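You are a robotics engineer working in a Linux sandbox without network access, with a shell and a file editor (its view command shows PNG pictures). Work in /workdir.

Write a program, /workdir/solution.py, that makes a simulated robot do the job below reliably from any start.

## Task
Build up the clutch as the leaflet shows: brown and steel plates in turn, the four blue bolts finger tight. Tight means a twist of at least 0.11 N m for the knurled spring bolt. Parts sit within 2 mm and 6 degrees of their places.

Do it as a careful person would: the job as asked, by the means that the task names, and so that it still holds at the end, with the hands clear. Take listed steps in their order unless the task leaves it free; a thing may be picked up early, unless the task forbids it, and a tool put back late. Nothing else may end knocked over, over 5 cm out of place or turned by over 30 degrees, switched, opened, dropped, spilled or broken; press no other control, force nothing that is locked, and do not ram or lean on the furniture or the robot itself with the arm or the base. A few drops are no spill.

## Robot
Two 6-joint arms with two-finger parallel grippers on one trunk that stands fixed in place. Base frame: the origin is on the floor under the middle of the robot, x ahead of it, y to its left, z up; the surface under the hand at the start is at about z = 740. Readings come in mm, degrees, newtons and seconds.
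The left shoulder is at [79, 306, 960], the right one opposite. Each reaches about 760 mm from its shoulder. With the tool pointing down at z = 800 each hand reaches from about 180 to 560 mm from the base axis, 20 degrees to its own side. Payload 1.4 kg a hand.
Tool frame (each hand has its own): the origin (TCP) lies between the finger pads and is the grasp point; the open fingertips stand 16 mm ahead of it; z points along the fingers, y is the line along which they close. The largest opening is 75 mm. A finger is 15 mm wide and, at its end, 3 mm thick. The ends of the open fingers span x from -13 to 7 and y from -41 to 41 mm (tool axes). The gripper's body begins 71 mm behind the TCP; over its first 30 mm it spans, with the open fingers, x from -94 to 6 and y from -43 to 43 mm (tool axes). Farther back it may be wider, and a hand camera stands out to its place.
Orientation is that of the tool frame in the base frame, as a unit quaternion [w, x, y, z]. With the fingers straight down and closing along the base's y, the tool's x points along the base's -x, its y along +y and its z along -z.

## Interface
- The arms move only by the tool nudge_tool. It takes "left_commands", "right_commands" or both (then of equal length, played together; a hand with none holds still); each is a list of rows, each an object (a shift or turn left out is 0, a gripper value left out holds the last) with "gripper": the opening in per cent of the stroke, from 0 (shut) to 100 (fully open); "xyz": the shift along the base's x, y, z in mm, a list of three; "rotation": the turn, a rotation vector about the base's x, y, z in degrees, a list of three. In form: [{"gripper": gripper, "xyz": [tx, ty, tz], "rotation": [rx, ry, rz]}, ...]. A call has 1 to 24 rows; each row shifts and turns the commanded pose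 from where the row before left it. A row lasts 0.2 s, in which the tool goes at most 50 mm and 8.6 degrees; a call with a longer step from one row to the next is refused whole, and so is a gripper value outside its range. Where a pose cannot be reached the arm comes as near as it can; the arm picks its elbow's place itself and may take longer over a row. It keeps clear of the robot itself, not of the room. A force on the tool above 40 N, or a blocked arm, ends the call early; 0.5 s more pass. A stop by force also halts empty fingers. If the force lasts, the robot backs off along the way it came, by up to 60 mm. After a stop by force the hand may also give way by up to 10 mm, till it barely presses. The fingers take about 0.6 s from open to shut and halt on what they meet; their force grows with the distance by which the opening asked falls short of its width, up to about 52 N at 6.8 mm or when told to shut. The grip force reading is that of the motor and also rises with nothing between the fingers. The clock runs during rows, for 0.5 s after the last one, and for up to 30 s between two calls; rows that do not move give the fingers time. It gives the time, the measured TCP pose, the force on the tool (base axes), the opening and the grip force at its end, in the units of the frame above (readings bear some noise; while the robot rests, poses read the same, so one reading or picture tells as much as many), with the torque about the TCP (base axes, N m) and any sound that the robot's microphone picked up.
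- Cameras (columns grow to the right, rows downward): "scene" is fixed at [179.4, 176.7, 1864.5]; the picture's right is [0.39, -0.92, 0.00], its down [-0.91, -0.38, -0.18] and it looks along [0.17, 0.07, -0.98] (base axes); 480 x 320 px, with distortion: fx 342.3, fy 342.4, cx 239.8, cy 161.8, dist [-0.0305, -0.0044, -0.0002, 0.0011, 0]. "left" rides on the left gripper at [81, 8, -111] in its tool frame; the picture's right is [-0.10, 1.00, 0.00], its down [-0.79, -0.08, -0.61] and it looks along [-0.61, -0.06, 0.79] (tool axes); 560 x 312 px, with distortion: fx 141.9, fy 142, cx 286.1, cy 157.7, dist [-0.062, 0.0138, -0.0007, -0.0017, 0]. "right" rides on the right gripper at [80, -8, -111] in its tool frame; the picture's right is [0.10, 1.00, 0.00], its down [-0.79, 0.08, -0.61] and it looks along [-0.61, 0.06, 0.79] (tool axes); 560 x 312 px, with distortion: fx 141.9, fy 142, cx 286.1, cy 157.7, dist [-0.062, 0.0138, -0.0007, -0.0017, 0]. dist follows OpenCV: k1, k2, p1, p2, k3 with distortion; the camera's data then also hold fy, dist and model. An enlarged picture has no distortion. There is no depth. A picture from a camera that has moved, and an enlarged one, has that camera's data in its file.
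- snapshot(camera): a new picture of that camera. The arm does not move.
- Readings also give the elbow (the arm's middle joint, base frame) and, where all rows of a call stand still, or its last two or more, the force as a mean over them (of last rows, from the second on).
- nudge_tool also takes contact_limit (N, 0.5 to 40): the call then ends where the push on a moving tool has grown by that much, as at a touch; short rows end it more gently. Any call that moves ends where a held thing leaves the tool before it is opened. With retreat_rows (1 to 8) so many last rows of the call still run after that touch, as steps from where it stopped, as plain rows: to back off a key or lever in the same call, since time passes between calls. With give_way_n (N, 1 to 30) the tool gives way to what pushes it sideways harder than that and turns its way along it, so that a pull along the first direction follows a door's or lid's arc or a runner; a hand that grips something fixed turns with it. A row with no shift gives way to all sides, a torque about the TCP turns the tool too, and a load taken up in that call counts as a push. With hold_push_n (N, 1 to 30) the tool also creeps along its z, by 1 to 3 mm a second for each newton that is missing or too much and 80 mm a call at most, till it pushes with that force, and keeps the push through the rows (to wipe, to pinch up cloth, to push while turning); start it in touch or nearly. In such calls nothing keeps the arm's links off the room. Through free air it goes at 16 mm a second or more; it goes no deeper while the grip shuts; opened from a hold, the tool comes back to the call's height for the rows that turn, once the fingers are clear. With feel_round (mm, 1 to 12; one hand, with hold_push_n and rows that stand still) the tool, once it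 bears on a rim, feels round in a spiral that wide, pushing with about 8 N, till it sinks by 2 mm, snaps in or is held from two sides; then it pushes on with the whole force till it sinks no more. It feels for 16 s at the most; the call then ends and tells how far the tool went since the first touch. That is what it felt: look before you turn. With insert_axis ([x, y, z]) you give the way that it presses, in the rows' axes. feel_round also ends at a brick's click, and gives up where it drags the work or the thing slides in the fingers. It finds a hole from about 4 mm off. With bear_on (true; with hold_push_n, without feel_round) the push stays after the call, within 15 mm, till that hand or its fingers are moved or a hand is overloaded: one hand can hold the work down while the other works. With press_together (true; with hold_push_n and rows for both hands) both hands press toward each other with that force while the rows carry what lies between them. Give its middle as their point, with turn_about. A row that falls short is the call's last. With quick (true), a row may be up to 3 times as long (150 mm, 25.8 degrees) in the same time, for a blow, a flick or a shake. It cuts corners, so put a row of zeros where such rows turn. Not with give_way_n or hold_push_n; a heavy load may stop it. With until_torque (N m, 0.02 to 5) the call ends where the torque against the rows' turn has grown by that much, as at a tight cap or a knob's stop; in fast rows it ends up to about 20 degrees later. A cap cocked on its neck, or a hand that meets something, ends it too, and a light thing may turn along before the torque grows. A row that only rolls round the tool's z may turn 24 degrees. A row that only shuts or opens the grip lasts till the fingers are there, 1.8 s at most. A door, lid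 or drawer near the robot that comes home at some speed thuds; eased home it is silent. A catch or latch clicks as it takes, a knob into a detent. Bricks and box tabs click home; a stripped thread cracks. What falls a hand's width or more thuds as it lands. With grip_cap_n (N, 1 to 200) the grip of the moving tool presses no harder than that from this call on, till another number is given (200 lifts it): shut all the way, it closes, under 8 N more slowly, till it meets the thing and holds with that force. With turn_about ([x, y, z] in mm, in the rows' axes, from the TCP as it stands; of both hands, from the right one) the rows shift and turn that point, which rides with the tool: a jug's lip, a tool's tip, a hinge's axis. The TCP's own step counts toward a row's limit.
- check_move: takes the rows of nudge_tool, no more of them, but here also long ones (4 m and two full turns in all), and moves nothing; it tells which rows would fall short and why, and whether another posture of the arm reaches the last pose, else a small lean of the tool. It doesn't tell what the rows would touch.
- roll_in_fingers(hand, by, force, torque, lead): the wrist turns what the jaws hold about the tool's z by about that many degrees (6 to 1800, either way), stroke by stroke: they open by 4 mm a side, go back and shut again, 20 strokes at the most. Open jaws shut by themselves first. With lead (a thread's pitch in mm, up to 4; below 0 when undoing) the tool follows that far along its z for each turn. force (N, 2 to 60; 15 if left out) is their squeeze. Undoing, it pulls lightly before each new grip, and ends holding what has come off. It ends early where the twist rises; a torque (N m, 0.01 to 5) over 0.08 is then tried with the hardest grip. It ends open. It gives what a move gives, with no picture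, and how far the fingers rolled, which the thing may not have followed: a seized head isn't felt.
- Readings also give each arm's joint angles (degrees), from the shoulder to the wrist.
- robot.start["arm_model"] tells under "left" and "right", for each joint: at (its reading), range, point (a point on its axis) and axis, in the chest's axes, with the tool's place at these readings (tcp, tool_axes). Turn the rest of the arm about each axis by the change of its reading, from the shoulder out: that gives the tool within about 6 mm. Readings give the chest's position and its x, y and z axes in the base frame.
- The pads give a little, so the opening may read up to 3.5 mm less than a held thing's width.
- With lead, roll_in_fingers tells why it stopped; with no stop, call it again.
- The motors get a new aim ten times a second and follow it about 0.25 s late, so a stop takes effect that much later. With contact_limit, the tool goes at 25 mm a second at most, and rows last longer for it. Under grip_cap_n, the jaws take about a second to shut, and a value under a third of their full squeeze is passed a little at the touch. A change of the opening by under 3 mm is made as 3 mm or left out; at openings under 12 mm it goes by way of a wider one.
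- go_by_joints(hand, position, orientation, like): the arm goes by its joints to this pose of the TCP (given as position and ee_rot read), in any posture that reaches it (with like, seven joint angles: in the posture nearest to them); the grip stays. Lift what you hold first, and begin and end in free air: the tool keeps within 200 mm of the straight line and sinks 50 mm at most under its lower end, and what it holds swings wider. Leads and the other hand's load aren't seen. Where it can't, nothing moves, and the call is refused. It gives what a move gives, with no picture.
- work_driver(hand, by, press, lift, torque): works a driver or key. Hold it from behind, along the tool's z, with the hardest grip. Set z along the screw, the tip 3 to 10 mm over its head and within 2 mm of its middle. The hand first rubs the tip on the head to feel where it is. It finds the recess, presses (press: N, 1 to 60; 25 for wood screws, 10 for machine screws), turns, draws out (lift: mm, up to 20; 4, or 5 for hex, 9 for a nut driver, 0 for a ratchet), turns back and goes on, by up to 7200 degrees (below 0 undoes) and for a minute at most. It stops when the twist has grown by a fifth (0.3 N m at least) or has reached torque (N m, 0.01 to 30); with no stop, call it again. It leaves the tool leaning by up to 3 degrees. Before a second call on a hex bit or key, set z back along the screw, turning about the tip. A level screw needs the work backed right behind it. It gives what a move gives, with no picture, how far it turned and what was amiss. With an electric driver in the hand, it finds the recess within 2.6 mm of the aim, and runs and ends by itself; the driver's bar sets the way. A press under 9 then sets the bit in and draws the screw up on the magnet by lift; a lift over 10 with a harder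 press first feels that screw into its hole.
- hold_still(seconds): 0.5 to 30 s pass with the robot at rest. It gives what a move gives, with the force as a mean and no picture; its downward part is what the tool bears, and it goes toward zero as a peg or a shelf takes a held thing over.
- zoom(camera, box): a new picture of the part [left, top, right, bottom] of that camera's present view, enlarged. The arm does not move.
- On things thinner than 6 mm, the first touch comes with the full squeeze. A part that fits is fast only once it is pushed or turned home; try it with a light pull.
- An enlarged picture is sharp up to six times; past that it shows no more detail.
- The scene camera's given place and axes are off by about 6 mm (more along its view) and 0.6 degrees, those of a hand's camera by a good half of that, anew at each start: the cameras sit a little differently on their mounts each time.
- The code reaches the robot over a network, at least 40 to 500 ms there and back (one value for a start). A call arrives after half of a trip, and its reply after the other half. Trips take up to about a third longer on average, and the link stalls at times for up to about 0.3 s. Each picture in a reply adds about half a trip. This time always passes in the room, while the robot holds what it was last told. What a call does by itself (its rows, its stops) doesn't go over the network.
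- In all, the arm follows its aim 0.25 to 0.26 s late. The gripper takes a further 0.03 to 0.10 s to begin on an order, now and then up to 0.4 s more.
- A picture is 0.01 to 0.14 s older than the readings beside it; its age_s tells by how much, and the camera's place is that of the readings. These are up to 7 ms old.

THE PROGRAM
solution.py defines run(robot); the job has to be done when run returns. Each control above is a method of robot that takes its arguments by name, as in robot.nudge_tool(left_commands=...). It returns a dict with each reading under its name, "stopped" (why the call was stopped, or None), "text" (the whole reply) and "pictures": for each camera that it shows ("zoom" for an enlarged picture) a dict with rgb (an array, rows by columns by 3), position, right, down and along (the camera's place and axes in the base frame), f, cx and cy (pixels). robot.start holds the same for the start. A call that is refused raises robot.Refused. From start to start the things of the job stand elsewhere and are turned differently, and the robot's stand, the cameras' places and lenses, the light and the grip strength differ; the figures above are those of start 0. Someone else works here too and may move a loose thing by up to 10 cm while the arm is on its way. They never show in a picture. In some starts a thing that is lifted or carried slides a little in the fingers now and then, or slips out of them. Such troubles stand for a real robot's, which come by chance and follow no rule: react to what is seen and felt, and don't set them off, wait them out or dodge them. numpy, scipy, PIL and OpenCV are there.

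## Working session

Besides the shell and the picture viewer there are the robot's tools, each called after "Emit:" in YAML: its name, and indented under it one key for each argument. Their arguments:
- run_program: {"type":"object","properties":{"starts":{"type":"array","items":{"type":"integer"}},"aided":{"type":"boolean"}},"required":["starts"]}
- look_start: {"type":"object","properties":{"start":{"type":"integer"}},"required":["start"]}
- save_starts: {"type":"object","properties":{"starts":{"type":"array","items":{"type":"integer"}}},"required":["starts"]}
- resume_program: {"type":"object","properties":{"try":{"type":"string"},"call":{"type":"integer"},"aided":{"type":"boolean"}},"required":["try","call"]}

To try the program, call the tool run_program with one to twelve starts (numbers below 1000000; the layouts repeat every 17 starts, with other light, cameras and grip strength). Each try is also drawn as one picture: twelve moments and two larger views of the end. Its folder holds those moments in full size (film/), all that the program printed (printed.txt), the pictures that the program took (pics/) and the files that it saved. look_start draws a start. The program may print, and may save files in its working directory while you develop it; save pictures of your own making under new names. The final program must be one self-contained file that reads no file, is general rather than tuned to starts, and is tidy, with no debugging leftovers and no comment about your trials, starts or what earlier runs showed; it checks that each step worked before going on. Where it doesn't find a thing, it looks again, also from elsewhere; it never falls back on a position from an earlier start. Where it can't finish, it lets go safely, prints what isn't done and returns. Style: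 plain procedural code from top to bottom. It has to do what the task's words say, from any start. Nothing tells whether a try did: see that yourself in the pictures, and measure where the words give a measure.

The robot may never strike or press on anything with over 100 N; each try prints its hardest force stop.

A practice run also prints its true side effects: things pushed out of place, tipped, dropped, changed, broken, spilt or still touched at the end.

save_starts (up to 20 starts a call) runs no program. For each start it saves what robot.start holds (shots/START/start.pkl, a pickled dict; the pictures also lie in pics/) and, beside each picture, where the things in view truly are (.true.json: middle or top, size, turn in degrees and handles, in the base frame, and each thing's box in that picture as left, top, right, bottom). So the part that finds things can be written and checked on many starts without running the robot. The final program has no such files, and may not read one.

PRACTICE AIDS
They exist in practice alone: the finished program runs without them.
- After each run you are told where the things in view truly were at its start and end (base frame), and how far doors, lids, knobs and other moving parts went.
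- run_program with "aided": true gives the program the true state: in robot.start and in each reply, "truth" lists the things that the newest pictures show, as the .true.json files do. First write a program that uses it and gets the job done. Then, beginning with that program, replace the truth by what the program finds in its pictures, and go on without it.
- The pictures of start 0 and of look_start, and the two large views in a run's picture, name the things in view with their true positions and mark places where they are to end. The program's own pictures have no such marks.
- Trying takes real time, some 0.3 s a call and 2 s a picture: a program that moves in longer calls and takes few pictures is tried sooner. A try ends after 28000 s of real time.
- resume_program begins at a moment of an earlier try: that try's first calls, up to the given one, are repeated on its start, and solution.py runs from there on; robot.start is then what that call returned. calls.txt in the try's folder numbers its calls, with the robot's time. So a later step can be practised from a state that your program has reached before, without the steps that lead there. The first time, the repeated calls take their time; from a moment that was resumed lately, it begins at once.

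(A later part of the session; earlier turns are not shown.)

Emit:
run_program:
  starts: [0,3,4,7,8,9,10,12,13,14,16]
  aided: true

```text
start 0: the program ran to its end; ended at 31 s after 79 calls; force stops 0; side effects: none; picture: runs/025_start0/film.png
truly, at the start (base frame, mm): clutch basket on its stand middle [499.0, 291.0, 773.0], turned -92.0 degrees; brown friction plate middle [469.0, 674.0, 752.0], turned -68.0 degrees; steel drive plate middle [477.0, 47.0, 752.0], turned -90.0 degrees; brown friction plate middle [468.0, 520.0, 752.0], turned -68.0 degrees; steel drive plate middle [323.0, 47.0, 752.0], turned -90.0 degrees; brown friction plate middle [315.0, 675.0, 752.0], turned -68.0 degrees; steel drive plate middle [323.0, -107.0, 752.0], turned -90.0 degrees; brown friction plate middle [314.0, 521.0, 752.0], turned -68.0 degrees; clutch push rod middle [271.0, 372.0, 762.0], turned -97.0 degrees; clutch pusher middle [264.0, 321.0, 754.0], turned -97.0 degrees; needle thrust bearing middle [258.0, 269.0, 752.0], turned -97.0 degrees; thrust washer middle [251.0, 217.0, 752.0], turned -97.0 degrees; red pressure plate middle [477.0, -107.0, 761.0], turned -90.0 degrees; clutch spring middle [358.0, 361.0, 759.0], turned -97.0 degrees; clutch spring middle [352.0, 310.0, 759.0], turned -97.0 degrees; clutch spring middle [345.0, 258.0, 759.0], turned -97.0 degrees
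truly, at the end (base frame, mm): clutch basket on its stand middle [499.0, 291.0, 773.0], turned -92.0 degrees; brown friction plate middle [469.0, 674.0, 752.0], turned -68.0 degrees; steel drive plate middle [477.0, 47.0, 752.0], turned -90.0 degrees; brown friction plate middle [468.0, 520.0, 752.0], turned -68.0 degrees; steel drive plate middle [323.0, 47.0, 752.0], turned -90.0 degrees; brown friction plate middle [315.0, 675.0, 752.0], turned -68.0 degrees; steel drive plate middle [323.0, -107.0, 752.0], turned -90.0 degrees; brown friction plate middle [314.0, 521.0, 752.0], turned -68.0 degrees; clutch push rod middle [271.0, 372.0, 762.0], turned -97.0 degrees; clutch pusher middle [264.0, 321.0, 754.0], turned -97.0 degrees; needle thrust bearing middle [258.0, 269.0, 752.0], turned -97.0 degrees; thrust washer middle [251.0, 217.0, 752.0], turned -97.0 degrees; red pressure plate middle [477.0, -107.0, 761.0], turned -90.0 degrees; clutch spring middle [358.0, 361.0, 759.0], turned -97.0 degrees; clutch spring middle [352.0, 310.0, 759.0], turned -97.0 degrees; clutch spring middle [345.0, 258.0, 759.0], turned -97.0 degrees

start 3: the program ran to its end; ended at 23 s after 79 calls; force stops 0; side effects: none; picture: runs/025_start3/film.png
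truly, at the start (base frame, mm): clutch basket on its stand middle [502.0, 132.0, 773.0], turned -97.0 degrees; brown friction plate middle [480.0, 503.0, 752.0], turned -65.0 degrees; steel drive plate middle [477.0, -103.0, 752.0], turned -90.0 degrees; brown friction plate middle [488.0, 349.0, 752.0], turned -65.0 degrees; steel drive plate middle [323.0, -103.0, 752.0], turned -90.0 degrees; brown friction plate middle [327.0, 496.0, 752.0], turned -65.0 degrees; steel drive plate middle [323.0, -257.0, 752.0], turned -90.0 degrees; brown friction plate middle [334.0, 342.0, 752.0], turned -65.0 degrees; clutch push rod middle [273.0, 202.0, 762.0], turned -95.0 degrees; clutch pusher middle [269.0, 150.0, 754.0], turned -95.0 degrees; needle thrust bearing middle [264.0, 98.0, 752.0], turned -95.0 degrees; thrust washer middle [260.0, 47.0, 752.0], turned -95.0 degrees; red pressure plate middle [477.0, -257.0, 761.0], turned -90.0 degrees; clutch spring middle [361.0, 195.0, 759.0], turned -95.0 degrees; clutch spring middle [356.0, 143.0, 759.0], turned -95.0 degrees; clutch spring middle [352.0, 91.0, 759.0], turned -95.0 degrees
truly, at the end (base frame, mm): clutch basket on its stand middle [502.0, 132.0, 773.0], turned -97.0 degrees; brown friction plate middle [480.0, 503.0, 752.0], turned -65.0 degrees; steel drive plate middle [477.0, -103.0, 752.0], turned -90.0 degrees; brown friction plate middle [488.0, 349.0, 752.0], turned -65.0 degrees; steel drive plate middle [323.0, -103.0, 752.0], turned -90.0 degrees; brown friction plate middle [327.0, 496.0, 752.0], turned -65.0 degrees; steel drive plate middle [323.0, -257.0, 752.0], turned -90.0 degrees; brown friction plate middle [334.0, 342.0, 752.0], turned -65.0 degrees; clutch push rod middle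 [273.0, 202.0, 762.0], turned -95.0 degrees; clutch pusher middle [269.0, 150.0, 754.0], turned -95.0 degrees; needle thrust bearing middle [264.0, 98.0, 752.0], turned -95.0 degrees; thrust washer middle [260.0, 47.0, 752.0], turned -95.0 degrees; red pressure plate middle [477.0, -257.0, 761.0], turned -90.0 degrees; clutch spring middle [361.0, 195.0, 759.0], turned -95.0 degrees; clutch spring middle [356.0, 143.0, 759.0], turned -95.0 degrees; clutch spring middle [352.0, 91.0, 759.0], turned -95.0 degrees

start 4: the program ran to its end; ended at 53 s after 79 calls; force stops 0; side effects: none; picture: runs/025_start4/film.png
truly, at the start (base frame, mm): clutch basket on its stand middle [669.0, 135.0, 773.0], turned 176.0 degrees; brown friction plate middle [625.0, 501.0, 752.0], turned -64.0 degrees; steel drive plate middle [616.0, -105.0, 752.0], turned -91.0 degrees; brown friction plate middle [634.0, 348.0, 752.0], turned -64.0 degrees; steel drive plate middle [462.0, -102.0, 752.0], turned -91.0 degrees; brown friction plate middle [471.0, 493.0, 752.0], turned -64.0 degrees; steel drive plate middle [459.0, -256.0, 752.0], turned -91.0 degrees; brown friction plate middle [480.0, 339.0, 752.0], turned -64.0 degrees; clutch pusher middle [404.0, 150.0, 754.0], turned -92.0 degrees; needle thrust bearing middle [403.0, 98.0, 752.0], turned -92.0 degrees; thrust washer middle [401.0, 46.0, 752.0], turned -92.0 degrees; red pressure plate middle [644.0, -257.0, 761.0], turned -114.0 degrees; clutch spring middle [624.0, 16.0, 755.0], turned -146.0 degrees; clutch spring middle [497.0, 198.0, 759.0], turned 24.0 degrees; clutch spring middle [540.0, 28.0, 755.0], turned 0.0 degrees; clutch spring middle [552.0, 116.0, 755.0], turned 41.0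 degrees
truly, at the end (base frame, mm): clutch basket on its stand middle [669.0, 135.0, 773.0], turned 176.0 degrees; brown friction plate middle [625.0, 501.0, 752.0], turned -64.0 degrees; steel drive plate middle [616.0, -105.0, 752.0], turned -91.0 degrees; brown friction plate middle [634.0, 348.0, 752.0], turned -64.0 degrees; steel drive plate middle [462.0, -102.0, 752.0], turned -91.0 degrees; brown friction plate middle [471.0, 493.0, 752.0], turned -64.0 degrees; steel drive plate middle [459.0, -256.0, 752.0], turned -91.0 degrees; brown friction plate middle [480.0, 339.0, 752.0], turned -64.0 degrees; clutch push rod middle [406.0, 202.0, 762.0], turned -92.0 degrees; clutch pusher middle [404.0, 150.0, 754.0], turned -92.0 degrees; needle thrust bearing middle [403.0, 98.0, 752.0], turned -92.0 degrees; thrust washer middle [401.0, 46.0, 752.0], turned -92.0 degrees; red pressure plate middle [644.0, -257.0, 761.0], turned -114.0 degrees; clutch spring middle [624.0, 16.0, 755.0], turned -146.0 degrees; clutch spring middle [497.0, 198.0, 759.0], turned 24.0 degrees; clutch spring middle [540.0, 28.0, 755.0], turned 0.0 degrees

start 7: the program ran to its end; ended at 48 s after 79 calls; force stops 0; side effects: none; picture: runs/025_start7/film.png
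truly, at the start (base frame, mm): clutch basket on its stand middle [548.0, 131.0, 773.0], turned -82.0 degrees; brown friction plate middle [512.0, 496.0, 752.0], turned -70.0 degrees; steel drive plate middle [527.0, -103.0, 752.0], turned -90.0 degrees; brown friction plate middle [506.0, 342.0, 752.0], turned -70.0 degrees; steel drive plate middle [373.0, -103.0, 752.0], turned -90.0 degrees; brown friction plate middle [358.0, 502.0, 752.0], turned -70.0 degrees; steel drive plate middle [373.0, -257.0, 752.0], turned -90.0 degrees; brown friction plate middle [352.0, 348.0, 752.0], turned -70.0 degrees; clutch push rod middle [319.0, 197.0, 762.0], turned -89.0 degrees; clutch pusher middle [320.0, 145.0, 754.0], turned -89.0 degrees; needle thrust bearing middle [321.0, 93.0, 752.0], turned -89.0 degrees; thrust washer middle [322.0, 41.0, 752.0], turned -89.0 degrees; red pressure plate middle [517.0, -244.0, 761.0], turned 14.0 degrees; clutch spring middle [407.0, 199.0, 759.0], turned -89.0 degrees; clutch spring middle [408.0, 147.0, 759.0], turned -89.0 degrees; clutch spring middle [399.0, 75.0, 759.0], turned 157.0 degrees
truly, at the end (base frame, mm): clutch basket on its stand middle [548.0, 131.0, 773.0], turned -82.0 degrees; brown friction plate middle [512.0, 496.0, 752.0], turned -70.0 degrees; steel drive plate middle [527.0, -103.0, 752.0], turned -90.0 degrees; brown friction plate middle [506.0, 342.0, 752.0], turned -70.0 degrees; steel drive plate middle [373.0, -103.0, 752.0], turned -90.0 degrees; brown friction plate middle [358.0, 502.0, 752.0], turned -70.0 degrees; steel drive plate middle [373.0, -257.0, 752.0], turned -90.0 degrees; brown friction plate middle [352.0, 348.0, 752.0], turned -70.0 degrees; clutch push rod middle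 [319.0, 197.0, 762.0], turned -89.0 degrees; clutch pusher middle [320.0, 145.0, 754.0], turned -89.0 degrees; needle thrust bearing middle [321.0, 93.0, 752.0], turned -89.0 degrees; thrust washer middle [322.0, 41.0, 752.0], turned -89.0 degrees; red pressure plate middle [517.0, -244.0, 761.0], turned 14.0 degrees; clutch spring middle [407.0, 199.0, 759.0], turned -89.0 degrees; clutch spring middle [408.0, 147.0, 759.0], turned -89.0 degrees; clutch spring middle [399.0, 75.0, 759.0], turned 157.0 degrees

start 8: the program ran to its end; ended at 53 s after 79 calls; force stops 0; side effects: none; picture: runs/025_start8/film.png
truly, at the start (base frame, mm): clutch basket on its stand middle [526.0, 137.0, 773.0], turned -88.0 degrees; brown friction plate middle [533.0, 513.0, 752.0], turned -66.0 degrees; steel drive plate middle [527.0, -103.0, 752.0], turned -90.0 degrees; brown friction plate middle [537.0, 359.0, 752.0], turned -66.0 degrees; steel drive plate middle [373.0, -103.0, 752.0], turned -90.0 degrees; brown friction plate middle [379.0, 510.0, 752.0], turned -66.0 degrees; steel drive plate middle [373.0, -257.0, 752.0], turned -90.0 degrees; brown friction plate middle [383.0, 356.0, 752.0], turned -66.0 degrees; clutch push rod middle [305.0, 212.0, 762.0], turned -89.0 degrees; clutch pusher middle [306.0, 160.0, 754.0], turned -89.0 degrees; needle thrust bearing middle [307.0, 108.0, 752.0], turned -89.0 degrees; thrust washer middle [308.0, 56.0, 752.0], turned -89.0 degrees; red pressure plate middle [527.0, -257.0, 761.0], turned -90.0 degrees; clutch spring middle [393.0, 214.0, 759.0], turned -89.0 degrees; clutch spring middle [394.0, 162.0, 759.0], turned -89.0 degrees; clutch spring middle [386.0, 110.0, 759.0], turned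 -112.0 degrees
truly, at the end (base frame, mm): clutch basket on its stand middle [526.0, 137.0, 773.0], turned -88.0 degrees; brown friction plate middle [533.0, 513.0, 752.0], turned -66.0 degrees; steel drive plate middle [527.0, -103.0, 752.0], turned -90.0 degrees; brown friction plate middle [537.0, 359.0, 752.0], turned -66.0 degrees; steel drive plate middle [373.0, -103.0, 752.0], turned -90.0 degrees; brown friction plate middle [379.0, 510.0, 752.0], turned -66.0 degrees; steel drive plate middle [373.0, -257.0, 752.0], turned -90.0 degrees; brown friction plate middle [383.0, 356.0, 752.0], turned -66.0 degrees; clutch push rod middle [305.0, 212.0, 762.0], turned -89.0 degrees; clutch pusher middle [306.0, 160.0, 754.0], turned -89.0 degrees; needle thrust bearing middle [307.0, 108.0, 752.0], turned -89.0 degrees; thrust washer middle [308.0, 56.0, 752.0], turned -89.0 degrees; red pressure plate middle [527.0, -257.0, 761.0], turned -90.0 degrees; clutch spring middle [393.0, 214.0, 759.0], turned -89.0 degrees; clutch spring middle [394.0, 162.0, 759.0], turned -89.0 degrees; clutch spring middle [386.0, 110.0, 759.0], turned -112.0 degrees

start 9: the program ran to its end; ended at 60 s after 79 calls; force stops 0; side effects: none; picture: runs/025_start9/film.png
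truly, at the start (base frame, mm): clutch basket on its stand middle [586.0, 149.0, 773.0], turned -82.0 degrees; brown friction plate middle [596.0, 556.0, 752.0], turned -74.0 degrees; steel drive plate middle [577.0, -53.0, 752.0], turned -90.0 degrees; brown friction plate middle [579.0, 403.0, 752.0], turned -74.0 degrees; steel drive plate middle [423.0, -53.0, 752.0], turned -90.0 degrees; brown friction plate middle [443.0, 573.0, 752.0], turned -74.0 degrees; steel drive plate middle [423.0, -207.0, 752.0], turned -90.0 degrees; brown friction plate middle [426.0, 420.0, 752.0], turned -74.0 degrees; clutch push rod middle [364.0, 248.0, 762.0], turned -90.0 degrees; clutch pusher middle [364.0, 196.0, 754.0], turned -90.0 degrees; needle thrust bearing middle [364.0, 144.0, 752.0], turned -90.0 degrees; thrust washer middle [364.0, 92.0, 752.0], turned -90.0 degrees; red pressure plate middle [595.0, -208.0, 761.0], turned 146.0 degrees; clutch spring middle [452.0, 248.0, 759.0], turned -90.0 degrees; clutch spring middle [571.0, 272.0, 755.0], turned -175.0 degrees; clutch spring middle [452.0, 144.0, 759.0], turned -90.0 degrees
truly, at the end (base frame, mm): clutch basket on its stand middle [586.0, 149.0, 773.0], turned -82.0 degrees; brown friction plate middle [596.0, 556.0, 752.0], turned -74.0 degrees; steel drive plate middle [577.0, -53.0, 752.0], turned -90.0 degrees; brown friction plate middle [579.0, 403.0, 752.0], turned -74.0 degrees; steel drive plate middle [423.0, -53.0, 752.0], turned -90.0 degrees; brown friction plate middle [443.0, 573.0, 752.0], turned -74.0 degrees; steel drive plate middle [423.0, -207.0, 752.0], turned -90.0 degrees; brown friction plate middle [426.0, 420.0, 752.0], turned -74.0 degrees; clutch push rod middle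 [364.0, 248.0, 762.0], turned -90.0 degrees; clutch pusher middle [364.0, 196.0, 754.0], turned -90.0 degrees; needle thrust bearing middle [364.0, 144.0, 752.0], turned -90.0 degrees; thrust washer middle [364.0, 92.0, 752.0], turned -90.0 degrees; red pressure plate middle [595.0, -208.0, 761.0], turned 146.0 degrees; clutch spring middle [452.0, 248.0, 759.0], turned -90.0 degrees; clutch spring middle [571.0, 272.0, 755.0], turned -175.0 degrees; clutch spring middle [452.0, 144.0, 759.0], turned -90.0 degrees

start 10: the program ran to its end; ended at 25 s after 79 calls; force stops 0; side effects: none; picture: runs/025_start10/film.png
truly, at the start (base frame, mm): clutch basket on its stand middle [507.0, 105.0, 773.0], turned -93.0 degrees; brown friction plate middle [495.0, 510.0, 752.0], turned -76.0 degrees; steel drive plate middle [461.0, -105.0, 752.0], turned -92.0 degrees; brown friction plate middle [473.0, 358.0, 752.0], turned -76.0 degrees; steel drive plate middle [307.0, -100.0, 752.0], turned -92.0 degrees; brown friction plate middle [342.0, 532.0, 752.0], turned -76.0 degrees; steel drive plate middle [302.0, -254.0, 752.0], turned -92.0 degrees; brown friction plate middle [320.0, 380.0, 752.0], turned -76.0 degrees; clutch push rod middle [264.0, 198.0, 762.0], turned -90.0 degrees; clutch pusher middle [264.0, 146.0, 754.0], turned -90.0 degrees; needle thrust bearing middle [264.0, 94.0, 752.0], turned -90.0 degrees; thrust washer middle [264.0, 42.0, 752.0], turned -90.0 degrees; red pressure plate middle [469.0, -257.0, 761.0], turned -178.0 degrees; clutch spring middle [397.0, 87.0, 755.0], turned -179.0 degrees; clutch spring middle [345.0, 185.0, 759.0], turned 84.0 degrees; clutch spring middle [352.0, 94.0, 759.0],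 turned -90.0 degrees
truly, at the end (base frame, mm): clutch basket on its stand middle [507.0, 105.0, 773.0], turned -93.0 degrees; brown friction plate middle [495.0, 510.0, 752.0], turned -76.0 degrees; steel drive plate middle [461.0, -105.0, 752.0], turned -92.0 degrees; brown friction plate middle [473.0, 358.0, 752.0], turned -76.0 degrees; steel drive plate middle [307.0, -100.0, 752.0], turned -92.0 degrees; brown friction plate middle [342.0, 532.0, 752.0], turned -76.0 degrees; steel drive plate middle [302.0, -254.0, 752.0], turned -92.0 degrees; brown friction plate middle [320.0, 380.0, 752.0], turned -76.0 degrees; clutch push rod middle [264.0, 198.0, 762.0], turned -90.0 degrees; clutch pusher middle [264.0, 146.0, 754.0], turned -90.0 degrees; needle thrust bearing middle [264.0, 94.0, 752.0], turned -90.0 degrees; thrust washer middle [264.0, 42.0, 752.0], turned -90.0 degrees; red pressure plate middle [469.0, -257.0, 761.0], turned -178.0 degrees; clutch spring middle [397.0, 87.0, 755.0], turned -179.0 degrees; clutch spring middle [345.0, 185.0, 759.0], turned 84.0 degrees; clutch spring middle [352.0, 94.0, 759.0], turned -90.0 degrees

start 12: the program ran to its end; ended at 54 s after 79 calls; force stops 0; side effects: none; picture: runs/025_start12/film.png
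truly, at the start (base frame, mm): clutch basket on its stand middle [501.0, 97.0, 773.0], turned -75.0 degrees; brown friction plate middle [480.0, 509.0, 752.0], turned -63.0 degrees; steel drive plate middle [477.0, -103.0, 752.0], turned -90.0 degrees; brown friction plate middle [491.0, 355.0, 752.0], turned -63.0 degrees; steel drive plate middle [323.0, -103.0, 752.0], turned -90.0 degrees; brown friction plate middle [326.0, 498.0, 752.0], turned -63.0 degrees; steel drive plate middle [323.0, -257.0, 752.0], turned -90.0 degrees; brown friction plate middle [337.0, 344.0, 752.0], turned -63.0 degrees; clutch push rod middle [269.0, 188.0, 762.0], turned -90.0 degrees; clutch pusher middle [269.0, 136.0, 754.0], turned -90.0 degrees; needle thrust bearing middle [270.0, 84.0, 752.0], turned -90.0 degrees; thrust washer middle [270.0, 32.0, 752.0], turned -90.0 degrees; red pressure plate middle [477.0, -257.0, 761.0], turned -90.0 degrees; clutch spring middle [357.0, 189.0, 759.0], turned -90.0 degrees; clutch spring middle [357.0, 137.0, 759.0], turned -90.0 degrees; clutch spring middle [420.0, 222.0, 755.0], turned -133.0 degrees
truly, at the end (base frame, mm): clutch basket on its stand middle [501.0, 97.0, 773.0], turned -75.0 degrees; brown friction plate middle [480.0, 509.0, 752.0], turned -63.0 degrees; steel drive plate middle [477.0, -103.0, 752.0], turned -90.0 degrees; brown friction plate middle [491.0, 355.0, 752.0], turned -63.0 degrees; steel drive plate middle [323.0, -103.0, 752.0], turned -90.0 degrees; brown friction plate middle [326.0, 498.0, 752.0], turned -63.0 degrees; steel drive plate middle [323.0, -257.0, 752.0], turned -90.0 degrees; brown friction plate middle [337.0, 344.0, 752.0], turned -63.0 degrees; clutch push rod middle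 [269.0, 188.0, 762.0], turned -90.0 degrees; clutch pusher middle [269.0, 136.0, 754.0], turned -90.0 degrees; needle thrust bearing middle [270.0, 84.0, 752.0], turned -90.0 degrees; thrust washer middle [270.0, 32.0, 752.0], turned -90.0 degrees; red pressure plate middle [477.0, -257.0, 761.0], turned -90.0 degrees; clutch spring middle [357.0, 189.0, 759.0], turned -90.0 degrees; clutch spring middle [357.0, 137.0, 759.0], turned -90.0 degrees; clutch spring middle [420.0, 222.0, 755.0], turned -133.0 degrees

start 13: the program ran to its end; ended at 26 s after 79 calls; force stops 0; side effects: none; picture: runs/025_start13/film.png
truly, at the start (base frame, mm): clutch basket on its stand middle [534.0, 54.0, 773.0], turned -83.0 degrees; brown friction plate middle [561.0, 424.0, 752.0], turned -69.0 degrees; steel drive plate middle [527.0, -203.0, 752.0], turned -90.0 degrees; brown friction plate middle [557.0, 270.0, 752.0], turned -69.0 degrees; steel drive plate middle [373.0, -203.0, 752.0], turned -90.0 degrees; brown friction plate middle [407.0, 428.0, 752.0], turned -69.0 degrees; steel drive plate middle [373.0, -357.0, 752.0], turned -90.0 degrees; brown friction plate middle [403.0, 274.0, 752.0], turned -69.0 degrees; clutch push rod middle [314.0, 98.0, 762.0], turned -90.0 degrees; clutch pusher middle [314.0, 46.0, 754.0], turned -90.0 degrees; needle thrust bearing middle [314.0, -6.0, 752.0], turned -90.0 degrees; thrust washer middle [314.0, -58.0, 752.0], turned -90.0 degrees; red pressure plate middle [527.0, -357.0, 761.0], turned -90.0 degrees; clutch spring middle [402.0, 98.0, 759.0], turned -90.0 degrees; clutch spring middle [414.0, 50.0, 759.0], turned 30.0 degrees; clutch spring middle [402.0, -6.0, 759.0], turned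 -90.0 degrees
truly, at the end (base frame, mm): clutch basket on its stand middle [534.0, 54.0, 773.0], turned -83.0 degrees; brown friction plate middle [561.0, 424.0, 752.0], turned -69.0 degrees; steel drive plate middle [527.0, -203.0, 752.0], turned -90.0 degrees; brown friction plate middle [557.0, 270.0, 752.0], turned -69.0 degrees; steel drive plate middle [373.0, -203.0, 752.0], turned -90.0 degrees; brown friction plate middle [407.0, 428.0, 752.0], turned -69.0 degrees; steel drive plate middle [373.0, -357.0, 752.0], turned -90.0 degrees; brown friction plate middle [403.0, 274.0, 752.0], turned -69.0 degrees; clutch push rod middle [314.0, 98.0, 762.0], turned -90.0 degrees; clutch pusher middle [314.0, 46.0, 754.0], turned -90.0 degrees; needle thrust bearing middle [314.0, -6.0, 752.0], turned -90.0 degrees; thrust washer middle [314.0, -58.0, 752.0], turned -90.0 degrees; red pressure plate middle [527.0, -357.0, 761.0], turned -90.0 degrees; clutch spring middle [402.0, 98.0, 759.0], turned -90.0 degrees; clutch spring middle [414.0, 50.0, 759.0], turned 30.0 degrees; clutch spring middle [402.0, -6.0, 759.0], turned -90.0 degrees

start 14: the program ran to its end; ended at 39 s after 80 calls; force stops 0; side effects: none; picture: runs/025_start14/film.png
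truly, at the start (base frame, mm): clutch basket on its stand middle [564.0, 12.0, 773.0], turned 90.0 degrees; brown friction plate middle [548.0, 413.0, 752.0], turned -67.0 degrees; steel drive plate middle [527.0, -203.0, 752.0], turned -90.0 degrees; brown friction plate middle [550.0, 259.0, 752.0], turned -67.0 degrees; steel drive plate middle [373.0, -203.0, 752.0], turned -90.0 degrees; brown friction plate middle [394.0, 411.0, 752.0], turned -67.0 degrees; steel drive plate middle [373.0, -357.0, 752.0], turned -90.0 degrees; brown friction plate middle [396.0, 257.0, 752.0], turned -67.0 degrees; clutch push rod middle [310.0, 103.0, 762.0], turned -94.0 degrees; clutch pusher middle [306.0, 51.0, 754.0], turned -94.0 degrees; needle thrust bearing middle [303.0, -1.0, 752.0], turned -94.0 degrees; thrust washer middle [300.0, -53.0, 752.0], turned -94.0 degrees; red pressure plate middle [570.0, -350.0, 761.0], turned -17.0 degrees; clutch spring middle [397.0, 97.0, 759.0], turned -94.0 degrees; clutch spring middle [394.0, 46.0, 759.0], turned -94.0 degrees; clutch spring middle [443.0, 54.0, 755.0], turned -91.0 degrees
truly, at the end (base frame, mm): clutch basket on its stand middle [564.0, 12.0, 773.0], turned 90.0 degrees; brown friction plate middle [548.0, 413.0, 752.0], turned -67.0 degrees; steel drive plate middle [527.0, -203.0, 752.0], turned -90.0 degrees; brown friction plate middle [550.0, 259.0, 752.0], turned -67.0 degrees; steel drive plate middle [373.0, -203.0, 752.0], turned -90.0 degrees; brown friction plate middle [394.0, 411.0, 752.0], turned -67.0 degrees; steel drive plate middle [373.0, -357.0, 752.0], turned -90.0 degrees; brown friction plate middle [396.0, 257.0, 752.0], turned -67.0 degrees; clutch push rod middle [310.0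, 103.0, 762.0], turned -94.0 degrees; clutch pusher middle [306.0, 51.0, 754.0], turned -94.0 degrees; needle thrust bearing middle [303.0, -1.0, 752.0], turned -94.0 degrees; thrust washer middle [300.0, -53.0, 752.0], turned -94.0 degrees; red pressure plate middle [570.0, -350.0, 761.0], turned -17.0 degrees; clutch spring middle [397.0, 97.0, 759.0], turned -94.0 degrees; clutch spring middle [394.0, 46.0, 759.0], turned -94.0 degrees; clutch spring middle [443.0, 54.0, 755.0], turned -91.0 degrees

start 16: the program ran to its end; ended at 23 s after 79 calls; force stops 0; side effects: none; picture: runs/025_start16/film.png
truly, at the start (base frame, mm): clutch basket on its stand middle [639.0, 27.0, 773.0], turned -86.0 degrees; brown friction plate middle [662.0, 422.0, 752.0], turned -68.0 degrees; steel drive plate middle [627.0, -203.0, 752.0], turned -90.0 degrees; brown friction plate middle [659.0, 268.0, 752.0], turned -68.0 degrees; steel drive plate middle [473.0, -203.0, 752.0], turned -90.0 degrees; brown friction plate middle [508.0, 425.0, 752.0], turned -68.0 degrees; steel drive plate middle [473.0, -357.0, 752.0], turned -90.0 degrees; brown friction plate middle [505.0, 271.0, 752.0], turned -68.0 degrees; clutch pusher middle [423.0, 45.0, 754.0], turned -92.0 degrees; needle thrust bearing middle [421.0, -7.0, 752.0], turned -92.0 degrees; thrust washer middle [420.0, -59.0, 752.0], turned -92.0 degrees; red pressure plate middle [627.0, -357.0, 761.0], turned -90.0 degrees; clutch spring middle [512.0, 94.0, 759.0], turned -92.0 degrees; clutch spring middle [675.0, -88.0, 755.0], turned -126.0 degrees; clutch spring middle [521.0, 2.0, 759.0], turned 32.0 degrees; clutch spring middle [508.0, -62.0, 759.0], turned -92.0 degrees
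truly, at the end (base frame, mm): clutch basket on its stand middle [639.0, 27.0, 773.0], turned -86.0 degrees; brown friction plate middle [662.0, 422.0, 752.0], turned -68.0 degrees; steel drive plate middle [627.0, -203.0, 752.0], turned -90.0 degrees; brown friction plate middle [659.0, 268.0, 752.0], turned -68.0 degrees; steel drive plate middle [473.0, -203.0, 752.0], turned -90.0 degrees; brown friction plate middle [508.0, 425.0, 752.0], turned -68.0 degrees; steel drive plate middle [473.0, -357.0, 752.0], turned -90.0 degrees; brown friction plate middle [505.0, 271.0, 752.0], turned -68.0 degrees; clutch push rod middle [424.0, 97.0, 762.0], turned -92.0 degrees; clutch pusher middle [423.0, 45.0, 754.0], turned -92.0 degrees; needle thrust bearing middle [421.0, -7.0, 752.0], turned -92.0 degrees; thrust washer middle [420.0, -59.0, 752.0], turned -92.0 degrees; red pressure plate middle [627.0, -357.0, 761.0], turned -90.0 degrees; clutch spring middle [512.0, 94.0, 759.0], turned -92.0 degrees; clutch spring middle [675.0, -88.0, 755.0], turned -126.0 degrees; clutch spring middle [521.0, 2.0, 759.0], turned 32.0 degrees
```

```bash
cd /workdir; ls; wc -l src/*.py /tmp/*.py tools/*; ls runs | tail -15
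```

```text
build.sh
explore_lib.py
old
pics
runs
shots
solution.py
src
start0
tools
    59 src/a_geom.py
   214 src/b_edges.py
    42 src/c_arm.py
   154 src/d_shapes.py
   117 src/e_motion.py
   104 src/f_look.py
   306 src/g_handle.py
    57 src/z_dev.py
    19 /tmp/c1.py
    17 /tmp/c10.py
    17 /tmp/c11.py
    17 /tmp/c12.py
    10 /tmp/c2.py
    32 /tmp/c3.py
    24 /tmp/c4.py
    35 /tmp/c5.py
    13 /tmp/c6.py
    38 /tmp/c7.py
    25 /tmp/c8.py
    12 /tmp/c9.py
    45 /tmp/common.py
    41 /tmp/f1.py
    35 /tmp/f2.py
    46 /tmp/fk.py
    25 /tmp/g1.py
    24 /tmp/g2.py
    24 /tmp/g3.py
    22 /tmp/h2.py
    19 /tmp/h3.py
    15 /tmp/h4.py
    10 /tmp/h5.py
     6 /tmp/h6.py
    17 /tmp/h7.py
     8 /tmp/h8.py
    17 /tmp/m.py
    14 /tmp/mont.py
    11 /tmp/r.py
    44 /tmp/run1.py
    27 /tmp/run10.py
    10 /tmp/run11.py
    77 /tmp/run12.py
    81 /tmp/run13.py
    33 /tmp/run14.py
    58 /tmp/run2.py
    35 /tmp/run3.py
    38 /tmp/run4.py
    29 /tmp/run5.py
     8 /tmp/run6.py
    39 /tmp/run7.py
    27 /tmp/run8.py
    14 /tmp/run9.py
    30 /tmp/t.py
    19 /tmp/t1.py
    31 /tmp/t2.py
    13 /tmp/t3.py
    25 /tmp/t4.py
    38 /tmp/t5.py
    28 /tmp/t6.py
    18 /tmp/t7.py
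    13 /tmp/t8.py
     5 /tmp/t9.py
     7 /tmp/v1.py
    59 tools/dev.py
     3 tools/lg.sh
    14 tools/mont.py
    19 tools/plot.py
    34 tools/replay.py
     7 tools/vn.py
  2574 total
023_start2
024_start0
024_start16
024_start2
025_start0
025_start10
025_start12
025_start13
025_start14
025_start16
025_start3
025_start4
025_start7
025_start8
025_start9
```

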